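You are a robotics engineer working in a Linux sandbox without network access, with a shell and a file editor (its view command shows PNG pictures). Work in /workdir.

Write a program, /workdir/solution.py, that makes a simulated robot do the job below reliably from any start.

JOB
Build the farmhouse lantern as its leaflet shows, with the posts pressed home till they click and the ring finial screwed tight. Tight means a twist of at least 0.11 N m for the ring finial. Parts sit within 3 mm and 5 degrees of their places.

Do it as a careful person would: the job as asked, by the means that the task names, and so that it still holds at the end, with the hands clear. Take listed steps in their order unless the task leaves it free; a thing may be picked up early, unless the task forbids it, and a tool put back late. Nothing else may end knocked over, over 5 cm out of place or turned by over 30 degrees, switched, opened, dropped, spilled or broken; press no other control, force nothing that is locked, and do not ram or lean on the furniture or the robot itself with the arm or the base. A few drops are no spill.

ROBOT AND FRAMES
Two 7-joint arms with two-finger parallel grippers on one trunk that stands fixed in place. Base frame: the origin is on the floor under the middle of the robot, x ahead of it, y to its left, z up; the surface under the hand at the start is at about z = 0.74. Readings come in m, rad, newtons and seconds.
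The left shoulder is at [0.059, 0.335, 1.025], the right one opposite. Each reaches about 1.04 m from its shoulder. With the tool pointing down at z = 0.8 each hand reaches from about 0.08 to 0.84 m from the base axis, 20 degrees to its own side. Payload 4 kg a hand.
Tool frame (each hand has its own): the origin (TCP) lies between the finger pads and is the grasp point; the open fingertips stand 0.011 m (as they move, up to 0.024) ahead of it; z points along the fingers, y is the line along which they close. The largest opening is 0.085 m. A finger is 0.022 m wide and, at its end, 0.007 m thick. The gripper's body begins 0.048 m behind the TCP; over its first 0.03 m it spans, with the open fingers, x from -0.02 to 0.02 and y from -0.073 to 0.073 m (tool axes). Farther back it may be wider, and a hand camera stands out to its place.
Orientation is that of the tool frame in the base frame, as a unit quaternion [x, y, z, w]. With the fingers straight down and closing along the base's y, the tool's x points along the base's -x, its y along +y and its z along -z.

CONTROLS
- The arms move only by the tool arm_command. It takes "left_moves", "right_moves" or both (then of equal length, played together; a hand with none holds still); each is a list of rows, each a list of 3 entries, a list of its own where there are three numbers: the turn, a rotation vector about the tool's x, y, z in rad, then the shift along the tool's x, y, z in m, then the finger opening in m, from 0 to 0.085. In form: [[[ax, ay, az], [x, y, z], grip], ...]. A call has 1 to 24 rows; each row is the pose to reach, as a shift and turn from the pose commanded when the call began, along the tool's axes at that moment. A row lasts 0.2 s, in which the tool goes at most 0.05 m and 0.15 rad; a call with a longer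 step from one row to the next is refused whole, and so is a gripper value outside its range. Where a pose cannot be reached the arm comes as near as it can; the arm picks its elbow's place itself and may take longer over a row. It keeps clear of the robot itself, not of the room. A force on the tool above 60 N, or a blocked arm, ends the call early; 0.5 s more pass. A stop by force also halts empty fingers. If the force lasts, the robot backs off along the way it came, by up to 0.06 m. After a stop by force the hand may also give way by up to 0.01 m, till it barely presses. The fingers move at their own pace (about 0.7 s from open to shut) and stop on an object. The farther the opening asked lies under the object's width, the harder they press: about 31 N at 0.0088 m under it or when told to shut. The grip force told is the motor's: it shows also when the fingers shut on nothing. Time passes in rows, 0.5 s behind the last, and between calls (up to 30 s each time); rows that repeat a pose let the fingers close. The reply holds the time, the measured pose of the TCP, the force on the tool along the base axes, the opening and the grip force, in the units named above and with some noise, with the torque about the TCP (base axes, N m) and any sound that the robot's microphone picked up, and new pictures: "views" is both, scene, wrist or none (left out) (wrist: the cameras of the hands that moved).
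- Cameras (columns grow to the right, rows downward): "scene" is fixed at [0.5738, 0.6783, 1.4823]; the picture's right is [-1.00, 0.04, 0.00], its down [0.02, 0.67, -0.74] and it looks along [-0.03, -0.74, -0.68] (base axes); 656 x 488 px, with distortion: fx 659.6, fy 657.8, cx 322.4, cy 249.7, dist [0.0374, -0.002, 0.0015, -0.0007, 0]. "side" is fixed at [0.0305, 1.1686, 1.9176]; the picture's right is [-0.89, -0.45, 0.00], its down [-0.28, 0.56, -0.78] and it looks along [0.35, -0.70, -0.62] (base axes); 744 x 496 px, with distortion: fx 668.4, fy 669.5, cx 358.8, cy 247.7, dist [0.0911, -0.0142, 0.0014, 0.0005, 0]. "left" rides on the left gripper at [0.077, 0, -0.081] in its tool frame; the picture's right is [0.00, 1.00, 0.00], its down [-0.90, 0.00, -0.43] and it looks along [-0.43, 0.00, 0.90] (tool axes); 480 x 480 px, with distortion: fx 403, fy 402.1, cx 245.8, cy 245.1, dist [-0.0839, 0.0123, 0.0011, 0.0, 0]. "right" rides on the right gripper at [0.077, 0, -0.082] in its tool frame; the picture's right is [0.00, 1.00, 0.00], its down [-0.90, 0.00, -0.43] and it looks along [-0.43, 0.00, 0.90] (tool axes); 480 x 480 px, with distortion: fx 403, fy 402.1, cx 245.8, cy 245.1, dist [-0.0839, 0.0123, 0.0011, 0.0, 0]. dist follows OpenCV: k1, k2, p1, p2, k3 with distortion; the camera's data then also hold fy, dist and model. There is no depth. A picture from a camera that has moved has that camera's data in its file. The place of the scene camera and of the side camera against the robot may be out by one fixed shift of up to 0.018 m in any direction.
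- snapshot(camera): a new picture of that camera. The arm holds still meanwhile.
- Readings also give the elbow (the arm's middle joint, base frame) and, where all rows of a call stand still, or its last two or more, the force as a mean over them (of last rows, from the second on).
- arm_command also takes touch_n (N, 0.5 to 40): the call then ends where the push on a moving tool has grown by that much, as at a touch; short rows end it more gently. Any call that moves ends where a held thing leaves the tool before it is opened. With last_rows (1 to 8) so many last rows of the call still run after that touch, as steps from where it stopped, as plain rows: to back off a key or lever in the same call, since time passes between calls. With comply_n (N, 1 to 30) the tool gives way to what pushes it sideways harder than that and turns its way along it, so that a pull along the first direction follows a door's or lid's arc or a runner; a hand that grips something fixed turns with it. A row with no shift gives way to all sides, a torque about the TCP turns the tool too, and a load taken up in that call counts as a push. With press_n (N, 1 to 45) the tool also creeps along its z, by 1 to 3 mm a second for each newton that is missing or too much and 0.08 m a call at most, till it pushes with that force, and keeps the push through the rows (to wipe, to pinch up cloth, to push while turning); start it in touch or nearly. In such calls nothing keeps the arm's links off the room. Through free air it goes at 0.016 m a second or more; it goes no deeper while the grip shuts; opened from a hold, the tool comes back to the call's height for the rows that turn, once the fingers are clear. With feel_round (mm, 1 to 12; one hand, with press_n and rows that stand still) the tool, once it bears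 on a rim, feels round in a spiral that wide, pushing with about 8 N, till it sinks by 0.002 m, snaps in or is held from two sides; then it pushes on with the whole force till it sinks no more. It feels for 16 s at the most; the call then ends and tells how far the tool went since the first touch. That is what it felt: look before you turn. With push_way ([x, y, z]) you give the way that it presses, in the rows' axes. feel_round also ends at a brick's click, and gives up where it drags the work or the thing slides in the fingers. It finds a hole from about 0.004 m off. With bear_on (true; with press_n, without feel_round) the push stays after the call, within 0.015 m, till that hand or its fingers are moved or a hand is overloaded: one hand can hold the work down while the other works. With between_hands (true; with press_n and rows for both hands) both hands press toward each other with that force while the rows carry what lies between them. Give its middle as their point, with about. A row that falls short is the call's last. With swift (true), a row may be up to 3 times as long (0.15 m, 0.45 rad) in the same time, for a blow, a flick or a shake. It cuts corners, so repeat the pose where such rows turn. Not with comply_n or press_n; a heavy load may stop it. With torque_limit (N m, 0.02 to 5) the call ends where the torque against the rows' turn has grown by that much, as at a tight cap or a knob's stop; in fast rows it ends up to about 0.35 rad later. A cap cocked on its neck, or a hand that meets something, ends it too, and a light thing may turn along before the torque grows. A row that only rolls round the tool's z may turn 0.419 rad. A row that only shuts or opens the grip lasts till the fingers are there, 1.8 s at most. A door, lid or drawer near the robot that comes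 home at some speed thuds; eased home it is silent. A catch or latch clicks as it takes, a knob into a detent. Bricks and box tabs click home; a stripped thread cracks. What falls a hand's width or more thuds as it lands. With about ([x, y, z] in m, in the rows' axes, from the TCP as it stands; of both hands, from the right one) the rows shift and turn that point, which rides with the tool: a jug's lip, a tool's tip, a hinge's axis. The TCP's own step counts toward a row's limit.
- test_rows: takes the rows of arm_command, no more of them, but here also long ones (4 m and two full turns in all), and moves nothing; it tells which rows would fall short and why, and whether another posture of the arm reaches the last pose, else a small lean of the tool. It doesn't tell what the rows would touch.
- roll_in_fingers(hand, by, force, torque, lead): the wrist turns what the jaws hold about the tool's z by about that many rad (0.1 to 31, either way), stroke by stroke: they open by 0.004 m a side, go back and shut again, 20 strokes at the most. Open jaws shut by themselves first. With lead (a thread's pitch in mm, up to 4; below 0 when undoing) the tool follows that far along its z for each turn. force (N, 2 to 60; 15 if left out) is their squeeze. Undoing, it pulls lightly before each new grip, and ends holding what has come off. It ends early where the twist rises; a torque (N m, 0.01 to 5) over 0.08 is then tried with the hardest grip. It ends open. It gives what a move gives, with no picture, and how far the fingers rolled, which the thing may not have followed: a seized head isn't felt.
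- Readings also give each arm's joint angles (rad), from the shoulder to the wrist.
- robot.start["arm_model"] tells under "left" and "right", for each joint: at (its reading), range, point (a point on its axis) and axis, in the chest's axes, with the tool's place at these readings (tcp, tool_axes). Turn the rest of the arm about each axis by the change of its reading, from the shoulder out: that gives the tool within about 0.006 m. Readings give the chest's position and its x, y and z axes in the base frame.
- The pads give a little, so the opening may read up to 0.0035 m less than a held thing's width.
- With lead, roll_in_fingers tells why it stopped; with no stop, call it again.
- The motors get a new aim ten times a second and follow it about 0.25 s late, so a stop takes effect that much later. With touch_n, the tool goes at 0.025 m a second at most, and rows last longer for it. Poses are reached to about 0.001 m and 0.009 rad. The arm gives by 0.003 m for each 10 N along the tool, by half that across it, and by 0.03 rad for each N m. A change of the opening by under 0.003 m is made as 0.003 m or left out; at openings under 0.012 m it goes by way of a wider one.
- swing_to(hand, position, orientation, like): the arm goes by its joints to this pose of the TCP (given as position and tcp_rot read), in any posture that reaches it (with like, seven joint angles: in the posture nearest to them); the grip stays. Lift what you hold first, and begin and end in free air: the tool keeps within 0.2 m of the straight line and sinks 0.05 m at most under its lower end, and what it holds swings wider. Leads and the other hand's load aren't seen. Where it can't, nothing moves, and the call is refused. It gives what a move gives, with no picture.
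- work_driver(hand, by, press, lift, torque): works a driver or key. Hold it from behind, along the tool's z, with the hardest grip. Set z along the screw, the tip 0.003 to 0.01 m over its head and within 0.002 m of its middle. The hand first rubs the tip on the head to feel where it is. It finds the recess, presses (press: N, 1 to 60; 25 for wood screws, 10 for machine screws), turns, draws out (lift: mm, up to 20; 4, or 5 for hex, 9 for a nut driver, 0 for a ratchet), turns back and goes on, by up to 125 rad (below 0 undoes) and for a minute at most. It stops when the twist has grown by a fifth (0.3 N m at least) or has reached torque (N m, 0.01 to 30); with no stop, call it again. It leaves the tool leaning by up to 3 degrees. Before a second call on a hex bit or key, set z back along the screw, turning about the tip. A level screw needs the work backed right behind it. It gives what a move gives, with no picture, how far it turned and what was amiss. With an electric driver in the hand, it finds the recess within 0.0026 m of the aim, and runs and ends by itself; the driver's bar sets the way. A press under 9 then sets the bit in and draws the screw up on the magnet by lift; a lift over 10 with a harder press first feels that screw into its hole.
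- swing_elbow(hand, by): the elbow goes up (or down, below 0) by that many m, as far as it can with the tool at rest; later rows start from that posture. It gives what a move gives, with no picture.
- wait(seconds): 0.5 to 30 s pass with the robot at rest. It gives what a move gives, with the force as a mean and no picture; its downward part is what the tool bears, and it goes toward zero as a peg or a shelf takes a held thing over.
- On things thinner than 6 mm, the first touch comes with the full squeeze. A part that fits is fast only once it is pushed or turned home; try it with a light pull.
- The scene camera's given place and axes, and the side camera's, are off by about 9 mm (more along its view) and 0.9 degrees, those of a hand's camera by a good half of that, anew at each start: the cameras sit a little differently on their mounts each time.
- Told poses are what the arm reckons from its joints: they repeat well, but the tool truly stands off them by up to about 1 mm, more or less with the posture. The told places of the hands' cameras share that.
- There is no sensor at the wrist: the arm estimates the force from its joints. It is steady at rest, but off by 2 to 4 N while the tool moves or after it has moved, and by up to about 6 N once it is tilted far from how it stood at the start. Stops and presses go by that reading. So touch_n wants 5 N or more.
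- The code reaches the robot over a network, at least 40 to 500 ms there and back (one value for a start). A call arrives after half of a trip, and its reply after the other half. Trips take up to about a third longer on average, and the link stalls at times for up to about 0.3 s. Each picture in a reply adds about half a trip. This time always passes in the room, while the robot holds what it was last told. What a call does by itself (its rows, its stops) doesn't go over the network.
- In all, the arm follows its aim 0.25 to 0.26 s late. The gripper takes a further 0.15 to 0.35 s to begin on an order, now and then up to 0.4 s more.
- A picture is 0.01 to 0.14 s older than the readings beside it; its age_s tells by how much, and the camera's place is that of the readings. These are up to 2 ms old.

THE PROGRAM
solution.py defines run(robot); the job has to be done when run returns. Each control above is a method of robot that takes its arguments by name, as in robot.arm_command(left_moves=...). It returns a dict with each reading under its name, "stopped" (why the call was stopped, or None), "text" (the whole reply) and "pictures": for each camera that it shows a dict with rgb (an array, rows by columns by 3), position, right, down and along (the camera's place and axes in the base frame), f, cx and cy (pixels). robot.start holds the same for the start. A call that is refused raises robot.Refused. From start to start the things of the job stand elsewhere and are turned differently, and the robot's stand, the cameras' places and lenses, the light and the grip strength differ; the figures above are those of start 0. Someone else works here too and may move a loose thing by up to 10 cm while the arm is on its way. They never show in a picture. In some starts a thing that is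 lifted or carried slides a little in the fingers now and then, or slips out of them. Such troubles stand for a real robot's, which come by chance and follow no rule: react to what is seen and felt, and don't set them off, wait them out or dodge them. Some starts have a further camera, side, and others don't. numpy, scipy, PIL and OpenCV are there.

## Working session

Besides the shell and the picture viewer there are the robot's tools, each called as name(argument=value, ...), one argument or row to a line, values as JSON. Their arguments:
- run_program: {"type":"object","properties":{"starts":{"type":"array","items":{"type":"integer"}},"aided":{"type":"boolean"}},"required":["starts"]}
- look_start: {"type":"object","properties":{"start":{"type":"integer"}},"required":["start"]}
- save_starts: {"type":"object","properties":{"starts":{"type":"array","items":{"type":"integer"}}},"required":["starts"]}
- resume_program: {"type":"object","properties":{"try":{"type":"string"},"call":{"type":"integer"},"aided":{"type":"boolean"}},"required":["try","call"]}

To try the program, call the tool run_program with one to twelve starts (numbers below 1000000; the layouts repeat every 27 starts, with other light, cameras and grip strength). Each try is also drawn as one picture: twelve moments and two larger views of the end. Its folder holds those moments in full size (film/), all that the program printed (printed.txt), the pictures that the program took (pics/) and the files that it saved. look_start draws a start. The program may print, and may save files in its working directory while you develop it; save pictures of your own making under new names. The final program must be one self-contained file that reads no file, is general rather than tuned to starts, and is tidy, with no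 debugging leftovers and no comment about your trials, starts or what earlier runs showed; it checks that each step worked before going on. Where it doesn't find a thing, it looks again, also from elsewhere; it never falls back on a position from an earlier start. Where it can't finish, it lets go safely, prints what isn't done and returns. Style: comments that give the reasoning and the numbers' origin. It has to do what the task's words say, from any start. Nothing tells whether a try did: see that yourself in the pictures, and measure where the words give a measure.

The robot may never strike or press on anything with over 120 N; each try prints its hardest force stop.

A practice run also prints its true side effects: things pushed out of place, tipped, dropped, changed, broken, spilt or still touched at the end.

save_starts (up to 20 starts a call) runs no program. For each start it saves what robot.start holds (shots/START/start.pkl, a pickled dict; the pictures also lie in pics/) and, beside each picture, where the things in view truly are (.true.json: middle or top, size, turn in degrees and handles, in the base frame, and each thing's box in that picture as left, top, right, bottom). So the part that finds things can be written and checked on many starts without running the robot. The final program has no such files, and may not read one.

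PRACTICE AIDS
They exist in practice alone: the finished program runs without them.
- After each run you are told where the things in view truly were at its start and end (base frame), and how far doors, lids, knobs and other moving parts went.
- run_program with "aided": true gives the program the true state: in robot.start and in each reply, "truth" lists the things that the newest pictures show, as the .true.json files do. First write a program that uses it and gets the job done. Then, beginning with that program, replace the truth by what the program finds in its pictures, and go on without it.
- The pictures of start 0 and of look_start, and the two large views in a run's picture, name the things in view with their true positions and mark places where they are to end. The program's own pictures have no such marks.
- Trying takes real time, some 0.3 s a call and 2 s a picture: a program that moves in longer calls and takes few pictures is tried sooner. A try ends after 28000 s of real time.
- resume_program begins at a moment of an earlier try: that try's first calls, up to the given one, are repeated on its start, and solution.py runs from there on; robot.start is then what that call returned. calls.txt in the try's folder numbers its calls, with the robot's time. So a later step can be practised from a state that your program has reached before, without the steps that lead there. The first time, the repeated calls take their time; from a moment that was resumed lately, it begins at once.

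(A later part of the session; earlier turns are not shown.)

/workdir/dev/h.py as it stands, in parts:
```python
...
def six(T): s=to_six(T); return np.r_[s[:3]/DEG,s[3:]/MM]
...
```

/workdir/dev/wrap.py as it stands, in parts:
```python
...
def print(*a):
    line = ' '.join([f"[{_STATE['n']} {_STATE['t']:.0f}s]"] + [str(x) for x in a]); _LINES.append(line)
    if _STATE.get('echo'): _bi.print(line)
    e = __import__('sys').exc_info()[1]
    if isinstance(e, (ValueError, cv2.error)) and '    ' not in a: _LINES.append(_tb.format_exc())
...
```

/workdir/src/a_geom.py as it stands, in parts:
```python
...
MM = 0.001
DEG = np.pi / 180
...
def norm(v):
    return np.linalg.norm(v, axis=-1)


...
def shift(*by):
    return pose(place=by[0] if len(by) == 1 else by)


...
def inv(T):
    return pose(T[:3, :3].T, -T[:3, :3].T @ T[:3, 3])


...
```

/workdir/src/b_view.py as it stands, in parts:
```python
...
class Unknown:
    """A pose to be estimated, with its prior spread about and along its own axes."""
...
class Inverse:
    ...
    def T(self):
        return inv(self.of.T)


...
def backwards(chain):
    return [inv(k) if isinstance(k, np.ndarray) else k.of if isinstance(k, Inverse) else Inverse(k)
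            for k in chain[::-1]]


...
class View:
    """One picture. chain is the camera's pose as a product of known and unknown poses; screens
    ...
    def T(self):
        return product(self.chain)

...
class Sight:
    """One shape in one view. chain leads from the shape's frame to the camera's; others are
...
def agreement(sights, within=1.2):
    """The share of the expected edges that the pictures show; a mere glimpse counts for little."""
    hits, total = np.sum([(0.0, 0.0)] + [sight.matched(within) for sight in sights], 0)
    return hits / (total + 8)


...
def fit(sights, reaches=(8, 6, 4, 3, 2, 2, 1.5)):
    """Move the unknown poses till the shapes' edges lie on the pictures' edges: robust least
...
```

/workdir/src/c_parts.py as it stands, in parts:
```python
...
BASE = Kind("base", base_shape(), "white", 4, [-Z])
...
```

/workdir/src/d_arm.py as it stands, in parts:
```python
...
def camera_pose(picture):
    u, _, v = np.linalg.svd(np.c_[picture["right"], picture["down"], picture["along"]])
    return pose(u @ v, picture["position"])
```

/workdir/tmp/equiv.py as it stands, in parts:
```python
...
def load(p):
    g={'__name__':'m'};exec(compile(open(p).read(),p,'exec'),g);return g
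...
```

run_program(
  starts=[324,325,328,329,331,336,340,342,343,345,347,349],
)

```text
start 324: the program ran to its end; ended at 1592 s after 679 calls; force stops 0; side effects: none; picture: runs/035_start324/film.png
truly, at the start (base frame, m): candle holder middle [0.534, -0.257, 0.762], turned 81.0 degrees; boxwood candle ring middle [0.68, -0.255, 0.757], turned -90.0 degrees; pillar candle middle [0.789, -0.156, 0.788], turned 70.0 degrees; cross panel middle [0.575, 0.255, 0.813], turned -90.0 degrees; cross panel middle [0.64, 0.255, 0.813], turned -90.0 degrees; cross panel middle [0.705, 0.255, 0.813], turned -90.0 degrees; cross panel middle [0.77, 0.255, 0.813], turned -90.0 degrees; top frame middle [0.833, -0.427, 0.757], turned 83.0 degrees; lantern roof middle [0.561, -0.389, 0.79], turned 15.0 degrees; roof disc middle [0.555, 0.053, 0.762], turned -90.0 degrees; corner post middle [0.575, 0.125, 0.83], turned -90.0 degrees; corner post middle [0.64, 0.125, 0.83], turned -90.0 degrees; corner post middle [0.705, 0.125, 0.83], turned -90.0 degrees; corner post middle [0.77, 0.125, 0.83], turned -90.0 degrees; ring finial middle [0.659, -0.176, 0.756], turned -23.0 degrees; lantern base middle [0.66, -0.065, 0.761], turned -90.0 degrees
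truly, at the end (base frame, m): candle holder middle [0.66, -0.066, 0.774], turned 97.0 degrees; boxwood candle ring middle [0.66, -0.067, 0.781], turned -75.0 degrees; pillar candle middle [0.66, -0.066, 0.804], turned 81.0 degrees; cross panel middle [0.712, -0.066, 0.837], turned -90.0 degrees; cross panel middle [0.661, -0.014, 0.837], turned -1.0 degrees; cross panel middle [0.659, -0.118, 0.837], turned 0.0 degrees; cross panel middle [0.608, -0.066, 0.837], turned -90.0 degrees; top frame middle [0.66, -0.066, 0.909], turned 90.0 degrees; lantern roof middle [0.659, -0.067, 0.949], turned -1.0 degrees; roof disc middle [0.66, -0.067, 0.978], turned -46.0 degrees; corner post middle [0.609, -0.013, 0.838], turned -91.0 degrees; corner post middle [0.608, -0.117, 0.838], turned -91.0 degrees; corner post middle [0.713, -0.014, 0.838], turned -91.0 degrees; corner post middle [0.712, -0.118, 0.838], turned -91.0 degrees; ring finial middle [0.659, -0.067, 1.01], turned 104.0 degrees
done: finding the parts
done: candle holder
done: wreath
done: centring the wreath
done: candle
done: making room round the base
done: post 1
done: pressing post 1 home
done: post 2
done: pressing post 2 home
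done: post 3
done: pressing post 3 home
done: post 4
done: pressing post 4 home
done: panel 1
done: panel 2
done: panel 3
done: panel 4
done: top frame
done: roof
done: disc
done: ring finial
The lantern is built.

start 325: the program ran to its end; ended at 1455 s after 674 calls; force stops 0; side effects: none; picture: runs/035_start325/film.png
truly, at the start (base frame, m): candle holder middle [0.571, -0.225, 0.762], turned 105.0 degrees; boxwood candle ring middle [0.68, -0.205, 0.757], turned -90.0 degrees; pillar candle middle [0.8, -0.019, 0.788], turned -154.0 degrees; cross panel middle [0.575, 0.305, 0.813], turned -90.0 degrees; cross panel middle [0.64, 0.305, 0.813], turned -90.0 degrees; cross panel middle [0.705, 0.305, 0.813], turned -90.0 degrees; cross panel middle [0.77, 0.305, 0.813], turned -90.0 degrees; top frame middle [0.828, -0.343, 0.758], turned -24.0 degrees; lantern roof middle [0.582, -0.399, 0.79], turned -127.0 degrees; roof disc middle [0.555, 0.103, 0.762], turned -90.0 degrees; corner post middle [0.575, 0.175, 0.83], turned -90.0 degrees; corner post middle [0.64, 0.175, 0.83], turned -90.0 degrees; corner post middle [0.705, 0.175, 0.83], turned -90.0 degrees; corner post middle [0.77, 0.175, 0.83], turned -90.0 degrees; ring finial middle [0.504, -0.137, 0.752], turned -140.0 degrees; lantern base middle [0.66, -0.015, 0.761], turned -90.0 degrees
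truly, at the end (base frame, m): candle holder middle [0.66, -0.016, 0.774], turned 119.0 degrees; boxwood candle ring middle [0.661, -0.015, 0.781], turned -61.0 degrees; pillar candle middle [0.66, -0.016, 0.804], turned 176.0 degrees; cross panel middle [0.711, -0.016, 0.837], turned -90.0 degrees; cross panel middle [0.66, 0.037, 0.837], turned -1.0 degrees; cross panel middle [0.66, -0.068, 0.837], turned 0.0 degrees; cross panel middle [0.608, -0.016, 0.837], turned -90.0 degrees; top frame middle [0.66, -0.016, 0.909], turned -91.0 degrees; lantern roof middle [0.659, -0.016, 0.949], turned -91.0 degrees; roof disc middle [0.658, -0.017, 0.978], turned -32.0 degrees; corner post middle [0.608, 0.037, 0.838], turned -91.0 degrees; corner post middle [0.607, -0.067, 0.838], turned -91.0 degrees; corner post middle [0.712, 0.036, 0.838], turned -91.0 degrees; corner post middle [0.711, -0.068, 0.838], turned -91.0 degrees; ring finial middle [0.659, -0.016, 1.01], turned 121.0 degrees
done: finding the parts
done: candle holder
done: wreath
done: centring the wreath
done: candle
done: making room round the base
done: post 1
done: pressing post 1 home
done: post 2
done: pressing post 2 home
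done: post 3
done: pressing post 3 home
done: post 4
done: pressing post 4 home
done: panel 1
done: panel 2
done: panel 3
done: panel 4
done: top frame
done: roof
done: disc
done: ring finial
The lantern is built.

start 328: the program ran to its end; ended at 1551 s after 717 calls; force stops 0; side effects: none; picture: runs/035_start328/film.png
truly, at the start (base frame, m): candle holder middle [0.619, -0.252, 0.762], turned -156.0 degrees; boxwood candle ring middle [0.716, -0.241, 0.757], turned 176.0 degrees; pillar candle middle [0.777, -0.094, 0.788], turned 108.0 degrees; cross panel middle [0.575, 0.255, 0.813], turned -90.0 degrees; cross panel middle [0.64, 0.255, 0.813], turned -90.0 degrees; cross panel middle [0.705, 0.255, 0.813], turned -90.0 degrees; cross panel middle [0.77, 0.255, 0.813], turned -90.0 degrees; top frame middle [0.839, -0.419, 0.757], turned 72.0 degrees; lantern roof middle [0.541, -0.394, 0.79], turned 130.0 degrees; roof disc middle [0.555, 0.053, 0.762], turned -90.0 degrees; corner post middle [0.575, 0.125, 0.83], turned -90.0 degrees; corner post middle [0.64, 0.125, 0.83], turned -90.0 degrees; corner post middle [0.705, 0.125, 0.83], turned -90.0 degrees; corner post middle [0.77, 0.125, 0.83], turned -90.0 degrees; ring finial middle [0.506, -0.247, 0.751], turned 168.0 degrees; lantern base middle [0.66, -0.065, 0.761], turned -90.0 degrees
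truly, at the end (base frame, m): candle holder middle [0.66, -0.065, 0.774], turned -142.0 degrees; boxwood candle ring middle [0.66, -0.066, 0.781], turned -169.0 degrees; pillar candle middle [0.66, -0.065, 0.804], turned 122.0 degrees; cross panel middle [0.712, -0.065, 0.837], turned -90.0 degrees; cross panel middle [0.66, -0.013, 0.837], turned 0.0 degrees; cross panel middle [0.66, -0.117, 0.837], turned 0.0 degrees; cross panel middle [0.608, -0.065, 0.837], turned -90.0 degrees; top frame middle [0.66, -0.065, 0.909], turned 89.0 degrees; lantern roof middle [0.66, -0.065, 0.949], turned 179.0 degrees; roof disc middle [0.66, -0.066, 0.978], turned -47.0 degrees; corner post middle [0.608, -0.013, 0.838], turned -90.0 degrees; corner post middle [0.608, -0.117, 0.838], turned -90.0 degrees; corner post middle [0.712, -0.013, 0.838], turned -90.0 degrees; corner post middle [0.712, -0.117, 0.838], turned -90.0 degrees; ring finial middle [0.66, -0.065, 1.01], turned -30.0 degrees
done: finding the parts
done: candle holder
done: wreath
done: centring the wreath
done: candle
done: making room round the base
done: post 1
done: pressing post 1 home
done: post 2
done: pressing post 2 home
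done: post 3
done: pressing post 3 home
done: post 4
done: pressing post 4 home
done: panel 1
done: panel 2
done: panel 3
done: panel 4
done: top frame
done: roof
done: disc
done: ring finial
The lantern is built.

start 329: the program ran to its end; ended at 1427 s after 658 calls; force stops 0; side effects: none; picture: runs/035_start329/film.png
truly, at the start (base frame, m): candle holder middle [0.525, -0.21, 0.762], turned -79.0 degrees; boxwood candle ring middle [0.68, -0.205, 0.757], turned -90.0 degrees; pillar candle middle [0.767, -0.234, 0.788], turned -157.0 degrees; cross panel middle [0.575, 0.305, 0.813], turned -90.0 degrees; cross panel middle [0.64, 0.305, 0.813], turned -90.0 degrees; cross panel middle [0.705, 0.305, 0.813], turned -90.0 degrees; cross panel middle [0.77, 0.305, 0.813], turned -90.0 degrees; top frame middle [0.755, -0.35, 0.763], turned -90.0 degrees; lantern roof middle [0.578, -0.451, 0.788], turned -22.0 degrees; roof disc middle [0.555, 0.103, 0.762], turned -90.0 degrees; corner post middle [0.575, 0.175, 0.83], turned -90.0 degrees; corner post middle [0.64, 0.175, 0.83], turned -90.0 degrees; corner post middle [0.705, 0.175, 0.83], turned -90.0 degrees; corner post middle [0.77, 0.175, 0.83], turned -90.0 degrees; ring finial middle [0.503, -0.146, 0.75], turned 164.0 degrees; lantern base middle [0.66, -0.015, 0.761], turned -90.0 degrees
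truly, at the end (base frame, m): candle holder middle [0.66, -0.015, 0.774], turned -50.0 degrees; boxwood candle ring middle [0.658, -0.016, 0.781], turned -62.0 degrees; pillar candle middle [0.66, -0.015, 0.804], turned -138.0 degrees; cross panel middle [0.711, -0.016, 0.837], turned -91.0 degrees; cross panel middle [0.66, 0.036, 0.837], turned -1.0 degrees; cross panel middle [0.659, -0.069, 0.837], turned -1.0 degrees; cross panel middle [0.608, -0.016, 0.837], turned -91.0 degrees; top frame middle [0.659, -0.016, 0.909], turned -91.0 degrees; lantern roof middle [0.658, -0.017, 0.949], turned -1.0 degrees; roof disc middle [0.658, -0.018, 0.978], turned -31.0 degrees; corner post middle [0.608, 0.037, 0.838], turned -90.0 degrees; corner post middle [0.607, -0.068, 0.838], turned -91.0 degrees; corner post middle [0.712, 0.036, 0.838], turned -91.0 degrees; corner post middle [0.711, -0.068, 0.838], turned -90.0 degrees; ring finial middle [0.658, -0.017, 1.01], turned 112.0 degrees
done: finding the parts
done: candle holder
done: wreath
done: centring the wreath
done: candle
done: making room round the base
done: post 1
done: pressing post 1 home
done: post 2
done: pressing post 2 home
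done: post 3
done: pressing post 3 home
done: post 4
done: pressing post 4 home
done: panel 1
done: panel 2
done: panel 3
done: panel 4
done: top frame
done: roof
done: disc
done: ring finial
The lantern is built.

start 331: the program ran to its end; ended at 1746 s after 808 calls; force stops 0; side effects: none; picture: runs/035_start331/film.png
truly, at the start (base frame, m): candle holder middle [0.454, -0.371, 0.759], turned -148.0 degrees; boxwood candle ring middle [0.636, -0.309, 0.757], turned -96.0 degrees; pillar candle middle [0.743, -0.237, 0.788], turned -134.0 degrees; cross panel middle [0.525, 0.155, 0.813], turned -90.0 degrees; cross panel middle [0.59, 0.155, 0.813], turned -90.0 degrees; cross panel middle [0.655, 0.155, 0.813], turned -90.0 degrees; cross panel middle [0.72, 0.155, 0.813], turned -90.0 degrees; top frame middle [0.718, -0.586, 0.759], turned -26.0 degrees; lantern roof middle [0.531, -0.598, 0.789], turned 115.0 degrees; roof disc middle [0.505, -0.047, 0.762], turned -90.0 degrees; corner post middle [0.525, 0.025, 0.83], turned -90.0 degrees; corner post middle [0.59, 0.025, 0.83], turned -90.0 degrees; corner post middle [0.655, 0.025, 0.83], turned -90.0 degrees; corner post middle [0.72, 0.025, 0.83], turned -90.0 degrees; ring finial middle [0.532, -0.367, 0.756], turned -151.0 degrees; lantern base middle [0.61, -0.165, 0.761], turned -90.0 degrees
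truly, at the end (base frame, m): candle holder middle [0.61, -0.165, 0.774], turned -145.0 degrees; boxwood candle ring middle [0.611, -0.167, 0.781], turned -81.0 degrees; pillar candle middle [0.61, -0.165, 0.804], turned -120.0 degrees; cross panel middle [0.663, -0.166, 0.837], turned -91.0 degrees; cross panel middle [0.611, -0.217, 0.837], turned 180.0 degrees; cross panel middle [0.559, -0.165, 0.837], turned -90.0 degrees; cross panel middle [0.612, -0.113, 0.837], turned 0.0 degrees; top frame middle [0.611, -0.165, 0.909], turned 0.0 degrees; lantern roof middle [0.611, -0.166, 0.949], turned 89.0 degrees; roof disc middle [0.612, -0.166, 0.978], turned -61.0 degrees; corner post middle [0.663, -0.217, 0.838], turned -90.0 degrees; corner post middle [0.559, -0.113, 0.838], turned -90.0 degrees; corner post middle [0.559, -0.217, 0.838], turned 180.0 degrees; corner post middle [0.663, -0.113, 0.838], turned -91.0 degrees; ring finial middle [0.611, -0.166, 1.01], turned 103.0 degrees
done: finding the parts
done: candle holder
done: wreath
done: centring the wreath
done: candle
done: making room round the base
done: post 1
done: pressing post 1 home
done: post 2
done: pressing post 2 home
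done: post 3
done: pressing post 3 home
done: post 4
done: pressing post 4 home
done: panel 1
done: panel 2
done: panel 3
panel 4: stopped in row 6 (left hand): the held thing left the tool; the commanded pose is now the measured one
done: panel 4
done: top frame
roof: stopped in row 4 (right hand): the held thing left the tool; the commanded pose is now the measured one
done: roof
done: disc
done: ring finial
The lantern is built.

start 336: the program ran to its end; ended at 1687 s after 718 calls; force stops 0; side effects: none; picture: runs/035_start336/film.png
truly, at the start (base frame, m): candle holder middle [0.51, -0.081, 0.761], turned -102.0 degrees; boxwood candle ring middle [0.673, -0.154, 0.757], turned -173.0 degrees; pillar candle middle [0.77, -0.129, 0.788], turned -85.0 degrees; cross panel middle [0.575, 0.305, 0.813], turned -90.0 degrees; cross panel middle [0.64, 0.305, 0.813], turned -90.0 degrees; cross panel middle [0.705, 0.305, 0.813], turned -90.0 degrees; cross panel middle [0.77, 0.305, 0.813], turned -90.0 degrees; top frame middle [0.734, -0.42, 0.759], turned 82.0 degrees; lantern roof middle [0.54, -0.313, 0.79], turned 54.0 degrees; roof disc middle [0.555, 0.103, 0.762], turned -90.0 degrees; corner post middle [0.575, 0.175, 0.83], turned -90.0 degrees; corner post middle [0.64, 0.175, 0.83], turned -90.0 degrees; corner post middle [0.705, 0.175, 0.83], turned -90.0 degrees; corner post middle [0.77, 0.175, 0.83], turned -90.0 degrees; ring finial middle [0.646, 0.107, 0.756], turned -114.0 degrees; lantern base middle [0.66, -0.015, 0.761], turned -90.0 degrees
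truly, at the end (base frame, m): candle holder middle [0.66, -0.018, 0.774], turned -62.0 degrees; boxwood candle ring middle [0.66, -0.019, 0.781], turned -175.0 degrees; pillar candle middle [0.661, -0.018, 0.804], turned -72.0 degrees; cross panel middle [0.712, -0.019, 0.837], turned -92.0 degrees; cross panel middle [0.661, 0.034, 0.837], turned -2.0 degrees; cross panel middle [0.658, -0.07, 0.837], turned -2.0 degrees; cross panel middle [0.608, -0.016, 0.837], turned -92.0 degrees; top frame middle [0.659, -0.018, 0.909], turned 178.0 degrees; lantern roof middle [0.659, -0.018, 0.949], turned 88.0 degrees; roof disc middle [0.658, -0.019, 0.978], turned -32.0 degrees; corner post middle [0.61, 0.036, 0.838], turned -93.0 degrees; corner post middle [0.606, -0.068, 0.838], turned -92.0 degrees; corner post middle [0.714, 0.033, 0.838], turned -91.0 degrees; corner post middle [0.71, -0.071, 0.838], turned -92.0 degrees; ring finial middle [0.659, -0.018, 1.01], turned 87.0 degrees
done: finding the parts
done: candle holder
done: wreath
done: centring the wreath
done: candle
done: making room round the base
done: post 1
done: pressing post 1 home
done: post 2
done: pressing post 2 home
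done: post 3
done: pressing post 3 home
done: post 4
done: pressing post 4 home
done: panel 1
done: panel 2
done: panel 3
done: panel 4
done: top frame
done: roof
done: disc
done: ring finial
The lantern is built.

start 340: the program ran to its end; ended at 1309 s after 689 calls; force stops 0; side effects: none; picture: runs/035_start340/film.png
truly, at the start (base frame, m): candle holder middle [0.508, -0.075, 0.76], turned -124.0 degrees; boxwood candle ring middle [0.68, -0.1, 0.757], turned 170.0 degrees; pillar candle middle [0.799, -0.02, 0.788], turned 132.0 degrees; cross panel middle [0.575, 0.355, 0.813], turned -90.0 degrees; cross panel middle [0.64, 0.355, 0.813], turned -90.0 degrees; cross panel middle [0.705, 0.355, 0.813], turned -90.0 degrees; cross panel middle [0.77, 0.355, 0.813], turned -90.0 degrees; top frame middle [0.815, -0.319, 0.759], turned -59.0 degrees; lantern roof middle [0.534, -0.291, 0.79], turned -180.0 degrees; roof disc middle [0.555, 0.153, 0.762], turned -90.0 degrees; corner post middle [0.575, 0.225, 0.83], turned -90.0 degrees; corner post middle [0.64, 0.225, 0.83], turned -90.0 degrees; corner post middle [0.705, 0.225, 0.83], turned -90.0 degrees; corner post middle [0.77, 0.225, 0.83], turned -90.0 degrees; ring finial middle [0.538, 0.225, 0.776], turned 87.0 degrees; lantern base middle [0.66, 0.035, 0.761], turned -90.0 degrees
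truly, at the end (base frame, m): candle holder middle [0.659, 0.035, 0.774], turned 131.0 degrees; boxwood candle ring middle [0.658, 0.035, 0.781], turned -165.0 degrees; pillar candle middle [0.658, 0.035, 0.804], turned 118.0 degrees; cross panel middle [0.711, 0.035, 0.837], turned 90.0 degrees; cross panel middle [0.659, 0.087, 0.837], turned 180.0 degrees; cross panel middle [0.659, -0.017, 0.837], turned 180.0 degrees; cross panel middle [0.607, 0.035, 0.837], turned 90.0 degrees; top frame middle [0.659, 0.035, 0.909], turned -91.0 degrees; lantern roof middle [0.659, 0.035, 0.949], turned 88.0 degrees; roof disc middle [0.659, 0.035, 0.978], turned -122.0 degrees; corner post middle [0.711, 0.087, 0.838], turned -90.0 degrees; corner post middle [0.607, 0.087, 0.838], turned -90.0 degrees; corner post middle [0.711, -0.017, 0.838], turned -90.0 degrees; corner post middle [0.607, -0.017, 0.838], turned -90.0 degrees; ring finial middle [0.659, 0.035, 1.01], turned 154.0 degrees
done: finding the parts
done: candle holder
done: wreath
done: centring the wreath
done: candle
done: making room round the base
done: post 1
done: pressing post 1 home
done: post 2
done: pressing post 2 home
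done: post 3
done: pressing post 3 home
done: post 4
done: pressing post 4 home
done: panel 1
done: panel 2
done: panel 3
done: panel 4
done: top frame
done: roof
done: disc
done: ring finial
The lantern is built.

start 342: the program ran to its end; ended at 1502 s after 765 calls; force stops 0; side effects: none; picture: runs/035_start342/film.png
truly, at the start (base frame, m): candle holder middle [0.547, -0.273, 0.762], turned -10.0 degrees; boxwood candle ring middle [0.654, -0.203, 0.757], turned -92.0 degrees; pillar candle middle [0.74, -0.255, 0.788], turned -90.0 degrees; cross panel middle [0.525, 0.255, 0.813], turned -90.0 degrees; cross panel middle [0.59, 0.255, 0.813], turned -90.0 degrees; cross panel middle [0.655, 0.255, 0.813], turned -90.0 degrees; cross panel middle [0.72, 0.255, 0.813], turned -90.0 degrees; top frame middle [0.761, -0.423, 0.76], turned -40.0 degrees; lantern roof middle [0.577, -0.468, 0.79], turned -163.0 degrees; roof disc middle [0.505, 0.053, 0.762], turned -90.0 degrees; corner post middle [0.525, 0.125, 0.83], turned -90.0 degrees; corner post middle [0.59, 0.125, 0.83], turned -90.0 degrees; corner post middle [0.655, 0.125, 0.83], turned -90.0 degrees; corner post middle [0.72, 0.125, 0.83], turned -90.0 degrees; ring finial middle [0.467, 0.127, 0.756], turned 4.0 degrees; lantern base middle [0.61, -0.065, 0.761], turned -90.0 degrees
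truly, at the end (base frame, m): candle holder middle [0.611, -0.065, 0.774], turned 19.0 degrees; boxwood candle ring middle [0.611, -0.065, 0.781], turned -92.0 degrees; pillar candle middle [0.612, -0.065, 0.804], turned -59.0 degrees; cross panel middle [0.558, -0.065, 0.837], turned -90.0 degrees; cross panel middle [0.611, -0.012, 0.837], turned 0.0 degrees; cross panel middle [0.61, -0.117, 0.837], turned -1.0 degrees; cross panel middle [0.662, -0.065, 0.837], turned -90.0 degrees; top frame middle [0.611, -0.064, 0.909], turned -90.0 degrees; lantern roof middle [0.611, -0.064, 0.949], turned -179.0 degrees; roof disc middle [0.612, -0.064, 0.978], turned -14.0 degrees; corner post middle [0.559, -0.012, 0.838], turned -90.0 degrees; corner post middle [0.663, -0.013, 0.838], turned -90.0 degrees; corner post middle [0.558, -0.116, 0.838], turned -90.0 degrees; corner post middle [0.662, -0.117, 0.838], turned -90.0 degrees; ring finial middle [0.611, -0.064, 1.01], turned 6.0 degrees
done: finding the parts
done: candle holder
done: wreath
done: centring the wreath
done: candle
making room round the base: the fingers didn't shut on the ring finial
done: making room round the base
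done: post 1
done: pressing post 1 home
done: post 2
done: pressing post 2 home
done: post 3
done: pressing post 3 home
done: post 4
done: pressing post 4 home
done: panel 1
done: panel 2
done: panel 3
done: panel 4
done: top frame
done: roof
done: disc
done: ring finial
The lantern is built.

start 343: the program ran to its end; ended at 1316 s after 694 calls; force stops 0; side effects: none; picture: runs/035_start343/film.png
truly, at the start (base frame, m): candle holder middle [0.537, -0.203, 0.762], turned -72.0 degrees; boxwood candle ring middle [0.63, -0.155, 0.757], turned -90.0 degrees; pillar candle middle [0.729, 0.015, 0.788], turned 147.0 degrees; cross panel middle [0.525, 0.355, 0.813], turned -90.0 degrees; cross panel middle [0.59, 0.355, 0.813], turned -90.0 degrees; cross panel middle [0.655, 0.355, 0.813], turned -90.0 degrees; cross panel middle [0.72, 0.355, 0.813], turned -90.0 degrees; top frame middle [0.781, -0.281, 0.757], turned -85.0 degrees; lantern roof middle [0.502, -0.372, 0.79], turned -111.0 degrees; roof disc middle [0.505, 0.153, 0.762], turned -90.0 degrees; corner post middle [0.525, 0.225, 0.83], turned -90.0 degrees; corner post middle [0.59, 0.225, 0.83], turned -90.0 degrees; corner post middle [0.655, 0.225, 0.83], turned -90.0 degrees; corner post middle [0.72, 0.225, 0.83], turned -90.0 degrees; ring finial middle [0.497, -0.031, 0.756], turned -76.0 degrees; lantern base middle [0.61, 0.035, 0.761], turned -90.0 degrees
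truly, at the end (base frame, m): candle holder middle [0.611, 0.035, 0.774], turned -57.0 degrees; boxwood candle ring middle [0.611, 0.035, 0.781], turned -60.0 degrees; pillar candle middle [0.611, 0.036, 0.804], turned 145.0 degrees; cross panel middle [0.663, 0.035, 0.837], turned -90.0 degrees; cross panel middle [0.61, 0.086, 0.837], turned 180.0 degrees; cross panel middle [0.61, -0.018, 0.837], turned 180.0 degrees; cross panel middle [0.559, 0.035, 0.837], turned 90.0 degrees; top frame middle [0.611, 0.034, 0.909], turned -91.0 degrees; lantern roof middle [0.611, 0.034, 0.949], turned -92.0 degrees; roof disc middle [0.611, 0.034, 0.978], turned -122.0 degrees; corner post middle [0.663, 0.086, 0.838], turned -90.0 degrees; corner post middle [0.662, -0.018, 0.838], turned -90.0 degrees; corner post middle [0.559, 0.087, 0.838], turned -90.0 degrees; corner post middle [0.558, -0.017, 0.838], turned -90.0 degrees; ring finial middle [0.611, 0.034, 1.01], turned 52.0 degrees
done: finding the parts
done: candle holder
done: wreath
done: centring the wreath
done: candle
done: making room round the base
done: post 1
done: pressing post 1 home
done: post 2
done: pressing post 2 home
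done: post 3
done: pressing post 3 home
done: post 4
done: pressing post 4 home
done: panel 1
done: panel 2
done: panel 3
done: panel 4
done: top frame
done: roof
done: disc
done: ring finial
The lantern is built.

start 345: the program ran to its end; ended at 1452 s after 684 calls; force stops 0; side effects: none; picture: runs/035_start345/film.png
truly, at the start (base frame, m): candle holder middle [0.52, -0.205, 0.762], turned -90.0 degrees; boxwood candle ring middle [0.652, -0.201, 0.757], turned -96.0 degrees; pillar candle middle [0.758, -0.207, 0.788], turned 4.0 degrees; cross panel middle [0.525, 0.305, 0.813], turned -90.0 degrees; cross panel middle [0.59, 0.305, 0.813], turned -90.0 degrees; cross panel middle [0.655, 0.305, 0.813], turned -90.0 degrees; cross panel middle [0.72, 0.305, 0.813], turned -90.0 degrees; top frame middle [0.743, -0.419, 0.759], turned -161.0 degrees; lantern roof middle [0.497, -0.375, 0.79], turned -155.0 degrees; roof disc middle [0.505, 0.103, 0.762], turned -90.0 degrees; corner post middle [0.525, 0.175, 0.83], turned -90.0 degrees; corner post middle [0.59, 0.175, 0.83], turned -90.0 degrees; corner post middle [0.655, 0.175, 0.83], turned -90.0 degrees; corner post middle [0.72, 0.175, 0.83], turned -90.0 degrees; ring finial middle [0.5, -0.133, 0.776], turned -90.0 degrees; lantern base middle [0.61, -0.015, 0.761], turned -90.0 degrees
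truly, at the end (base frame, m): candle holder middle [0.611, -0.015, 0.774], turned -77.0 degrees; boxwood candle ring middle [0.61, -0.014, 0.781], turned -82.0 degrees; pillar candle middle [0.611, -0.016, 0.804], turned 19.0 degrees; cross panel middle [0.558, -0.015, 0.837], turned -90.0 degrees; cross panel middle [0.612, 0.037, 0.837], turned 0.0 degrees; cross panel middle [0.611, -0.067, 0.837], turned 0.0 degrees; cross panel middle [0.662, -0.015, 0.837], turned -90.0 degrees; top frame middle [0.611, -0.015, 0.909], turned 179.0 degrees; lantern roof middle [0.611, -0.015, 0.949], turned 178.0 degrees; roof disc middle [0.611, -0.016, 0.978], turned -123.0 degrees; corner post middle [0.559, 0.037, 0.838], turned -91.0 degrees; corner post middle [0.663, 0.037, 0.838], turned -90.0 degrees; corner post middle [0.559, -0.067, 0.838], turned -90.0 degrees; corner post middle [0.663, -0.067, 0.838], turned -91.0 degrees; ring finial middle [0.611, -0.015, 1.01], turned 174.0 degrees
done: finding the parts
done: candle holder
done: wreath
done: centring the wreath
done: candle
done: making room round the base
done: post 1
done: pressing post 1 home
done: post 2
done: pressing post 2 home
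done: post 3
done: pressing post 3 home
done: post 4
done: pressing post 4 home
done: panel 1
done: panel 2
done: panel 3
done: panel 4
done: top frame
done: roof
done: disc
done: ring finial
The lantern is built.

start 347: the program ran to its end; ended at 1291 s after 689 calls; force stops 0; side effects: none; picture: runs/035_start347/film.png
truly, at the start (base frame, m): candle holder middle [0.57, -0.255, 0.762], turned -90.0 degrees; boxwood candle ring middle [0.68, -0.255, 0.757], turned -90.0 degrees; pillar candle middle [0.795, -0.188, 0.788], turned 97.0 degrees; cross panel middle [0.575, 0.255, 0.813], turned -90.0 degrees; cross panel middle [0.64, 0.255, 0.813], turned -90.0 degrees; cross panel middle [0.705, 0.255, 0.813], turned -90.0 degrees; cross panel middle [0.77, 0.255, 0.813], turned -90.0 degrees; top frame middle [0.823, -0.42, 0.759], turned 145.0 degrees; lantern roof middle [0.571, -0.449, 0.79], turned 50.0 degrees; roof disc middle [0.555, 0.053, 0.762], turned -90.0 degrees; corner post middle [0.575, 0.125, 0.83], turned -90.0 degrees; corner post middle [0.64, 0.125, 0.83], turned -90.0 degrees; corner post middle [0.705, 0.125, 0.83], turned -90.0 degrees; corner post middle [0.77, 0.125, 0.83], turned -90.0 degrees; ring finial middle [0.507, -0.135, 0.753], turned -19.0 degrees; lantern base middle [0.66, -0.065, 0.761], turned -90.0 degrees
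truly, at the end (base frame, m): candle holder middle [0.66, -0.065, 0.774], turned -73.0 degrees; boxwood candle ring middle [0.66, -0.064, 0.781], turned -71.0 degrees; pillar candle middle [0.66, -0.065, 0.804], turned 113.0 degrees; cross panel middle [0.712, -0.065, 0.837], turned -90.0 degrees; cross panel middle [0.66, -0.013, 0.837], turned 0.0 degrees; cross panel middle [0.659, -0.117, 0.837], turned 0.0 degrees; cross panel middle [0.608, -0.065, 0.837], turned -90.0 degrees; top frame middle [0.66, -0.066, 0.909], turned 90.0 degrees; lantern roof middle [0.659, -0.066, 0.949], turned 89.0 degrees; roof disc middle [0.659, -0.066, 0.978], turned -46.0 degrees; corner post middle [0.608, -0.013, 0.838], turned -90.0 degrees; corner post middle [0.608, -0.117, 0.838], turned -90.0 degrees; corner post middle [0.712, -0.013, 0.838], turned -91.0 degrees; corner post middle [0.712, -0.117, 0.838], turned -90.0 degrees; ring finial middle [0.659, -0.066, 1.01], turned 50.0 degrees
done: finding the parts
done: candle holder
done: wreath
done: centring the wreath
done: candle
done: making room round the base
done: post 1
done: pressing post 1 home
done: post 2
done: pressing post 2 home
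done: post 3
done: pressing post 3 home
done: post 4
done: pressing post 4 home
done: panel 1
done: panel 2
done: panel 3
done: panel 4
done: top frame
done: roof
done: disc
done: ring finial
The lantern is built.

start 349: the program ran to its end; ended at 1588 s after 808 calls; force stops 0; side effects: none; picture: runs/035_start349/film.png
truly, at the start (base frame, m): candle holder middle [0.52, -0.305, 0.762], turned -90.0 degrees; boxwood candle ring middle [0.643, -0.253, 0.757], turned -96.0 degrees; pillar candle middle [0.749, -0.128, 0.788], turned -152.0 degrees; cross panel middle [0.525, 0.205, 0.813], turned -90.0 degrees; cross panel middle [0.59, 0.205, 0.813], turned -90.0 degrees; cross panel middle [0.655, 0.205, 0.813], turned -90.0 degrees; cross panel middle [0.72, 0.205, 0.813], turned -90.0 degrees; top frame middle [0.713, -0.501, 0.76], turned -14.0 degrees; lantern roof middle [0.477, -0.437, 0.79], turned -157.0 degrees; roof disc middle [0.505, 0.003, 0.762], turned -90.0 degrees; corner post middle [0.525, 0.075, 0.83], turned -90.0 degrees; corner post middle [0.59, 0.075, 0.83], turned -90.0 degrees; corner post middle [0.655, 0.075, 0.83], turned -90.0 degrees; corner post middle [0.72, 0.075, 0.83], turned -90.0 degrees; ring finial middle [0.71, -0.375, 0.76], turned -23.0 degrees; lantern base middle [0.61, -0.115, 0.761], turned -90.0 degrees
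truly, at the end (base frame, m): candle holder middle [0.611, -0.115, 0.774], turned -79.0 degrees; boxwood candle ring middle [0.611, -0.116, 0.781], turned -81.0 degrees; pillar candle middle [0.611, -0.115, 0.804], turned -153.0 degrees; cross panel middle [0.662, -0.116, 0.837], turned -90.0 degrees; cross panel middle [0.558, -0.115, 0.837], turned -90.0 degrees; cross panel middle [0.61, -0.063, 0.837], turned 0.0 degrees; cross panel middle [0.61, -0.167, 0.837], turned 0.0 degrees; top frame middle [0.61, -0.115, 0.909], turned -90.0 degrees; lantern roof middle [0.61, -0.115, 0.949], turned 179.0 degrees; roof disc middle [0.61, -0.115, 0.978], turned -46.0 degrees; corner post middle [0.559, -0.063, 0.838], turned -90.0 degrees; corner post middle [0.558, -0.167, 0.838], turned -90.0 degrees; corner post middle [0.663, -0.063, 0.838], turned -89.0 degrees; corner post middle [0.662, -0.167, 0.838], turned -90.0 degrees; ring finial middle [0.61, -0.115, 1.01], turned 171.0 degrees
done: finding the parts
done: candle holder
done: wreath
done: centring the wreath
done: candle
done: making room round the base
done: post 1
done: pressing post 1 home
post 2: the post is no longer where it was
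done: post 2
done: pressing post 2 home
done: post 3
done: pressing post 3 home
done: post 4
done: pressing post 4 home
done: panel 1
done: panel 2
done: panel 3
done: panel 4
top frame: stopped (right hand): the held thing left the tool; the commanded pose is now the measured one
done: top frame
done: roof
done: disc
done: ring finial
The lantern is built.
```

View /workdir/runs/035_start336/film.png

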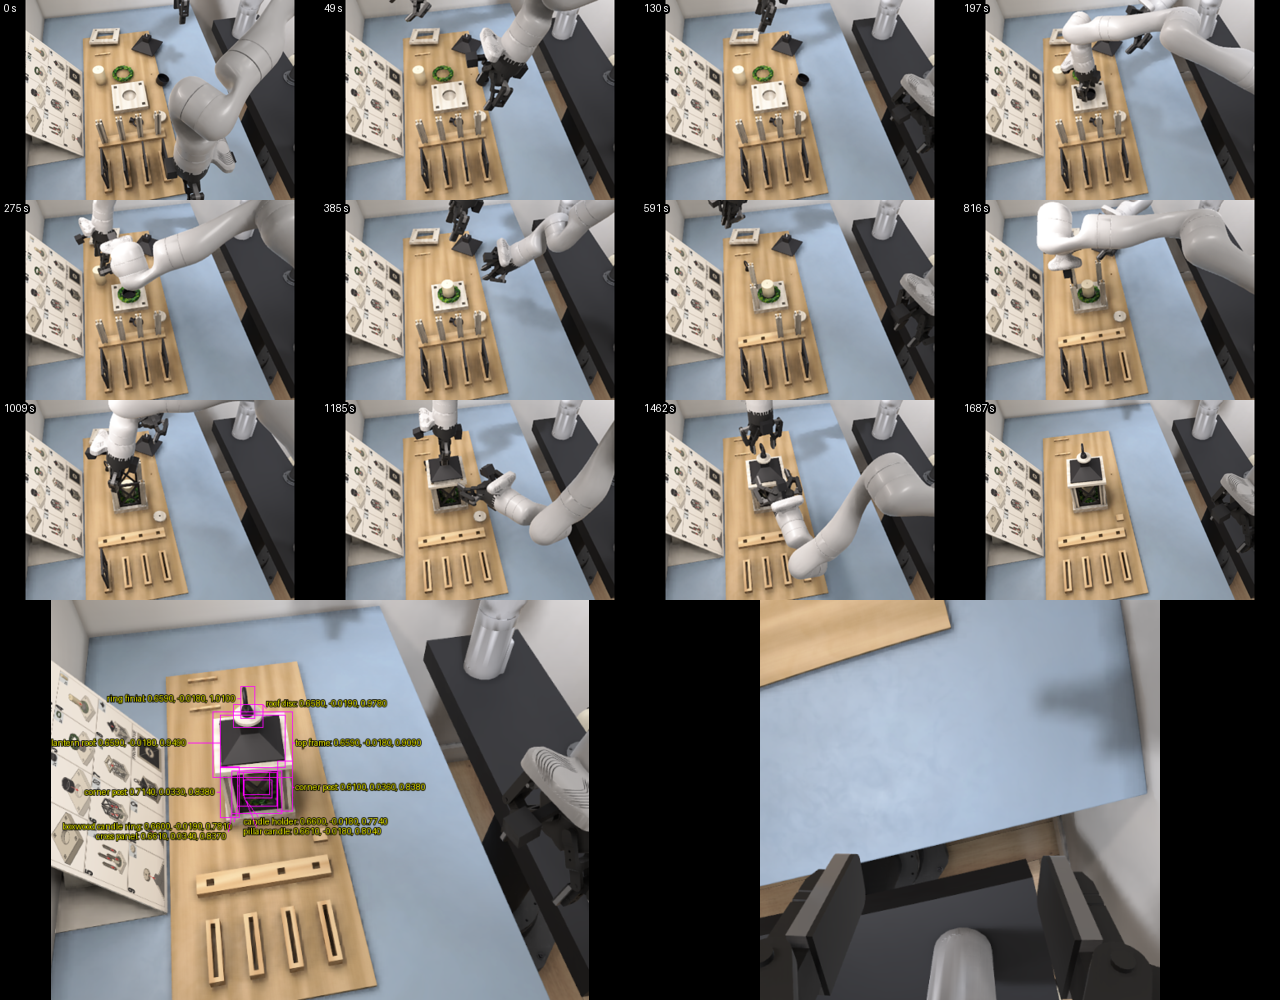

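```bash
cd /workdir && cp solution.py old/solution_035.py && cp -r src old/src_035 && ls runs/035_start336 && ls runs/035_start336/pics | wc -l && ls runs/035_start336/pics | head -5 && head -c 600 runs/035_start336/calls.txt && cat dev/calls.py && cat runs/035_start336/pics/$(ls runs/035_start336/pics | grep json | sed -n 20p)
```

```text
calls.txt
film
film.png
pics
printed.txt
solution.py
442
000_left.json
000_left.png
000_right.json
000_right.png
000_scene.json
1 3.5 s swing_to
2 7.0 s swing_to
3 10.7 s swing_to
4 11.1 s snapshot
5 14.6 s swing_to
6 15.2 s snapshot
7 18.9 s swing_to
8 22.3 s swing_to
9 25.8 s swing_to
10 26.3 s snapshot
11 36.4 s swing_to
12 39.4 s swing_to
13 41.8 s swing_to
14 44.5 s swing_to
15 45.0 s snapshot
16 48.8 s swing_to
17 52.1 s swing_to
18 54.7 s swing_to
19 57.2 s swing_to
20 57.7 s snapshot
21 61.5 s swing_to
22 63.8 s swing_to
23 66.8 s swing_to
24 69.4 s swing_to
25 70.0 s snapshot
26 72.9 s swing_to
27 75.6 s swing_to
28 79.0 s swing_to
29 82.3 s swing_to
30 84.7 s swing_to
31 87.3 s swing_to
32 87.8 s snapshot
33 import pickle,numpy as np,sys
np.set_printoptions(precision=1,suppress=True,linewidth=200)
L=pickle.load(open(f'/workdir/runs/{sys.argv[1]}/log.pkl','rb'))
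for i in range(int(sys.argv[2]),int(sys.argv[3])):
    n,kw,r=L[i]
    k={a:b for a,b in kw.items() if 'moves' not in a and a not in('position','orientation','like','hand','push_way')}
    if isinstance(r,str) or 't' not in r: print(i,n,k,r if isinstance(r,str) else '');continue
    h='left' if 'left_moves' in kw else 'right' if 'right_moves' in kw else kw.get('hand')
    print(i,n,h,k,'t',round(r['t'],1),'P',np.array(r[h+'_position'])*1000,'to',np.array(kw.get('position',[]))*1000,'F',r[h+'_force'],'op',r[h+'_opening'],len(kw.get(h+'_moves',[])),r['stopped'] or '')
{"position": [0.7276, -0.051, 0.8946], "right": [-0.5021, -0.8646, 0.0168], "down": [-0.7751, 0.4586, 0.4347], "along": [-0.3835, 0.2052, -0.9004], "f": 403.0, "cx": 245.8, "cy": 245.1, "fy": 402.1, "dist": [-0.0839, 0.0123, 0.0011, 0.0, 0], "model": "radial", "age_s": 0.034}
```

```bash
cd /workdir && cat > dev/track.py <<'E'
exec(open('/workdir/dev/h.py').read())
import json,os
run,bx,by=sys.argv[1],float(sys.argv[2]),float(sys.argv[3])
calls={int(l.split()[0]):l.split() for l in open(f'/workdir/runs/{run}/calls.txt')}
snaps=[k for k,v in calls.items() if 'snapshot' in v]
pics=[]
for f in sorted(glob.glob(f'/workdir/runs/{run}/pics/*.json')):
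    n,cam=os.path.basename(f)[:-5].split('_')
    if cam not in('left','right'): continue
    p=json.load(open(f));p['rgb']=np.array(Image.open(f[:-4]+'png').convert('RGB'));pics.append((int(n),cam,p))
B=shift(bx,by,0.773)
M={c:Unknown(np.eye(4),0.6*DEG,6*MM) for c in('left','right')}
early=[View(p,[camera_pose(p),M[c]]) for n,c,p in pics[:12]]
S=[Sight(v,BASE.shape,backwards(v.chain)+[B]) for v in early]
fit(S,np.geomspace(20,1.5,14));print('calib',agreement(S),{c:six(m.T) for c,m in M.items()})
last=B
for n,c,p in pics:
    v=View(p,[camera_pose(p)@M[c].T]);U=Unknown(last,[1e-4,1e-4,2*DEG],[4*MM,4*MM,1e-4])
    s=[Sight(v,BASE.shape,backwards(v.chain)+[U])]
    if len(s[0].samples)<100 or norm(v.T[:3,3]-B[:3,3])>0.42: continue
    fit(s,np.geomspace(7,1.5,7));a=agreement(s)
    if a>0.4: print(n,c[0],'t',calls.get(n,[0,0])[1],'%.2f'%a,np.round(six(inv(B)@U.T)[[3,4,2]],1))
E
OMP_NUM_THREADS=1 python3 dev/track.py 035_start336 0.66 -0.015 | awk '{printf "%s | ", $0; if(NR%3==0) print ""}'; ls runs/035_start336/pics | sed -n 10,16p
```

```text
calib 0.7987188961999505 {'left': array([-0.182, -0.085, -0.097, -0.822, -6.102,  3.458]), 'right': array([-0.216, -0.139, -0.448,  3.776,  0.873, 10.402])} | 20 r t 57.7 0.98 [-1.5  0.1 -0. ] | 27 r t 75.6 0.98 [-0.1 -0.  -0. ] | 
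34 l t 121.2 0.98 [-0.1 -0.  -0.3] | 44 l t 149.2 0.98 [ 2.2  0.1 -0.2] | 63 l t 186.8 0.89 [ 0.3 -3.9 -0.4] | 
65 l t 193.1 0.83 [-0.1 -4.2 -0.5] | 76 l t 216.0 0.50 [ 2.4 -1.5 -0.2] | 77 r t 219.6 0.75 [-0.5  0.4 -0. ] | 
81 l t 230.6 0.55 [ 3.4 -1.4 -0. ] | 82 r t 231.1 0.67 [-0.6  0.4 -0.1] | 85 l t 237.6 0.49 [ 3.3 -1.4  0.1] | 
86 r t 238.1 0.71 [-0.5  0.4 -0. ] | 90 l t 246.3 0.58 [ 3.2 -1.3 -0.1] | 91 r t 247.0 0.69 [-0.5  0.4 -0. ] | 
113 r t 289.9 0.49 [-0.6  0.5 -0. ] | 115 l t 293.1 0.79 [-0.7  0.7 -0.3] | 119 l t 298.8 0.84 [-0.6  0.8 -0.3] | 
124 l t 305.6 0.84 [-0.6  0.8 -0.2] | 127 r t 313.4 0.72 [-0.8  0.6  0. ] | 128 l t 314.1 0.84 [-0.6  0.8 -0.2] | 
136 r t 332.9 0.65 [-0.9  0.7 -0. ] | 146 r t 363.9 0.58 [-1.4  0.7 -0. ] | 147 l t 364.4 0.79 [ 0.7 -1.4 -0.2] | 
150 r t 371.3 0.60 [-1.1  0.5  0. ] | 151 l t 371.8 0.78 [ 0.8 -1.4 -0.2] | 155 r t 385.1 0.63 [-1.4  0.4 -0. ] | 
156 l t 388.1 0.67 [ 0.7 -1.4 -0.2] | 159 r t 392.6 0.81 [-1.2  0.5 -0. ] | 160 l t 395.7 0.77 [ 0.7 -1.4 -0.2] | 
166 l t 412.9 0.84 [ 1.8 -0.2 -0.2] | 172 l t 429.3 0.60 [ 2.2 -1.5 -0.2] | 189 l t 467.1 0.79 [ 2.4 -1.5 -0.2] | 
191 l t 471.4 0.73 [ 3.3 -1.6 -0.1] | 193 l t 472.7 0.86 [ 3.3 -1.5 -0.1] | 208 l t 504.4 0.82 [-4.3 -5.3 -0.1] | 
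219 l t 528.1 0.88 [ 1.5 -0.3 -0. ] | 221 l t 531.9 0.94 [ 1.8 -0.  -0. ] | 227 l t 543.8 0.60 [ 2.3 -0.1 -0.2] | 
228 r t 544.6 0.69 [-1.8  0.1 -0. ] | 232 l t 552.0 0.48 [ 2.8 -0.  -0.2] | 233 r t 555.5 0.66 [-1.8  0.1 -0. ] | 
236 l t 560.7 0.50 [ 3.   0.1 -0.2] | 237 r t 564.4 0.63 [-1.7  0.1 -0. ] | 240 l t 569.0 0.74 [ 2.2  0.2 -0.1] | 
241 r t 571.7 0.63 [-1.7  0.1 -0. ] | 254 l t 607.5 0.48 [ 1.5 -0.1 -0.1] | 265 l t 633.9 0.57 [ 2.6  0.4 -0.4] | 
266 r t 637.1 0.71 [-0.8  0.3 -0.1] | 269 l t 641.9 0.48 [ 3.2  0.1 -0.3] | 270 r t 644.2 0.68 [-0.9  0.2 -0.1] | 
274 l t 652.0 0.47 [ 3.3 -0.  -0.3] | 275 r t 652.5 0.63 [-0.8  0.3 -0.1] | 278 l t 658.9 0.70 [ 2.7  0.  -0.4] | 
279 r t 659.3 0.65 [-0.8  0.3 -0.1] | 312 l t 729.9 0.59 [ 3.2 -0.6 -0.3] | 313 r t 732.5 0.60 [-0.4  0.1 -0.1] | 
316 l t 736.0 0.63 [ 3.4 -0.8 -0.3] | 317 r t 738.0 0.58 [-0.4  0.1 -0. ] | 321 l t 745.9 0.62 [ 3.4 -0.8 -0.3] | 
322 r t 749.0 0.55 [-0.4  0.1 -0. ] | 325 l t 752.9 0.66 [ 2.7 -0.5 -0.5] | 326 r t 756.5 0.57 [-0.4  0.1 -0. ] | 
340 l t 793.2 0.67 [ 2.1  0.3 -0.1] | 342 l t 795.8 0.75 [ 2.5  0.2 -0.1] | 349 l t 810.1 0.57 [ 3.1 -0.6 -0.2] | 
350 r t 810.6 0.66 [-0.8  0.  -0.1] | 353 l t 824.5 0.52 [ 3.2 -1.   0. ] | 354 r t 825.0 0.58 [-0.9  0.1 -0. ] | 
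357 l t 832.4 0.52 [ 3.3 -0.7 -0.1] | 359 r t 833.8 0.59 [-0.8  0.  -0. ] | 364 r t 853.7 0.63 [-0.8  0.   0. ] | 
367 l t 860.2 0.61 [ 2.8 -0.7 -0.1] | 368 r t 860.8 0.59 [-0.8  0.  -0. ] | 392 r t 913.2 0.56 [-0.6  0.3 -0. ] | 
396 r t 924.1 0.57 [-0.7  0.3 -0. ] | 401 r t 936.8 0.50 [-0.8  0.3 -0. ] | 405 r t 949.8 0.51 [-0.8  0.3 -0. ] | 
425 r t 995.0 0.50 [-1.1  0.1 -0.1] | 428 l t 1003.1 0.55 [-1.5 -0.7  0. ] | 429 r t 1003.5 0.53 [-1.3  0.1 -0.1] | 
432 l t 1011.4 0.45 [-0.8 -1.6 -0.2] | 433 r t 1014.2 0.52 [-1.3  0.1 -0.1] | 438 l t 1024.0 0.42 [-0.8 -2.7 -0.3] | 
439 r t 1027.6 0.52 [-1.3  0.   0. ] | 443 l t 1033.7 0.43 [-0.2 -0.8 -0.1] | 444 r t 1036.1 0.49 [-1.3 -0.2  0.1] | 
447 l t 1039.2 0.50 [ 2.5 -0.6  0.1] | 448 r t 1043.9 0.51 [-1.3 -0.   0. ] | 467 r t 1098.0 0.55 [-1.1 -0.2 -0. ] | 
470 l t 1104.7 0.62 [ 1.8 -0.4 -0.1] | 471 r t 1107.4 0.55 [-1.1 -0.2 -0. ] | 474 l t 1111.6 0.46 [ 2.7 -0.5 -0.2] | 
475 r t 1113.6 0.50 [-1.1 -0.2  0. ] | 478 l t 1121.2 0.56 [ 2.6 -0.4 -0.2] | 479 r t 1121.6 0.52 [-1.1 -0.1 -0. ] | 
497 r t 1154.9 0.58 [-1.1  0.   0. ] | 500 l t 1159.6 0.52 [-1.1 -0.8 -0.1] | 501 r t 1161.7 0.57 [-1.2  0.1  0. ] | 
505 l t 1170.1 0.43 [-0.3 -1.8 -0. ] | 506 r t 1170.8 0.55 [-1.2  0.   0. ] | 509 l t 1179.3 0.48 [ 0.  -3.7 -0.2] | 
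510 r t 1180.0 0.56 [-1.2  0.   0. ] | 532 l t 1236.7 0.49 [-2.4  0.4 -0.1] | 536 l t 1249.2 0.47 [-2.4  0.4 -0. ] | 
540 l t 1258.6 0.43 [-2.4  0.5 -0. ] | 544 l t 1266.9 0.41 [-2.4  0.5 -0.1] | 558 l t 1302.7 0.43 [-2.4  0.4 -0.1] | 
562 l t 1309.5 0.50 [-2.4  0.5 -0.1] | 567 l t 1319.6 0.43 [-2.4  0.5 -0.1] | 571 l t 1330.7 0.44 [-2.4  0.4 -0.1] | 
625 l t 1468.4 0.61 [ 0.8  1.1 -0.1] | 629 l t 1479.2 0.60 [ 0.3  1.1 -0.1] | 633 l t 1487.4 0.60 [ 0.8  0.4 -0.1] | 
637 l t 1500.4 0.61 [ 0.3  1.  -0.1] | 647 l t 1520.5 0.60 [ 1.8  0.9 -0.1] | 659 l t 1550.2 0.60 [ 0.4  0.4 -0.1] | 
670 l t 1576.3 0.62 [0.8 1.  0.3] | 682 l t 1606.2 0.58 [0.8 0.6 0.2] | 689 l t 1624.2 0.64 [ 1.7  1.8 -1.2] | 
696 l t 1639.6 0.63 [ 3.7  2.7 -1.6] | 703 l t 1652.4 0.61 [ 1.3  3.3 -1.9] | 710 l t 1662.3 0.62 [ 5.5  3.3 -1.9] | 
718 l t 1686.5 0.62 [ 1.5  3.4 -1.9] | 725 l t 0 0.64 [ 1.3  3.7 -2.1] | 732 l t 0 0.62 [ 1.5  3.4 -1.9] | 
743 l t 0 0.65 [ 1.4  1.7 -1.4] | 756 l t 0 0.58 [ 2.9 -1.2 -1.9] | 769 l t 0 0.56 [ 3.5 -2.6 -2.8] | 
005_right.png
008_right.json
008_right.png
013_left.json
013_left.png
020_right.json
020_right.png
```

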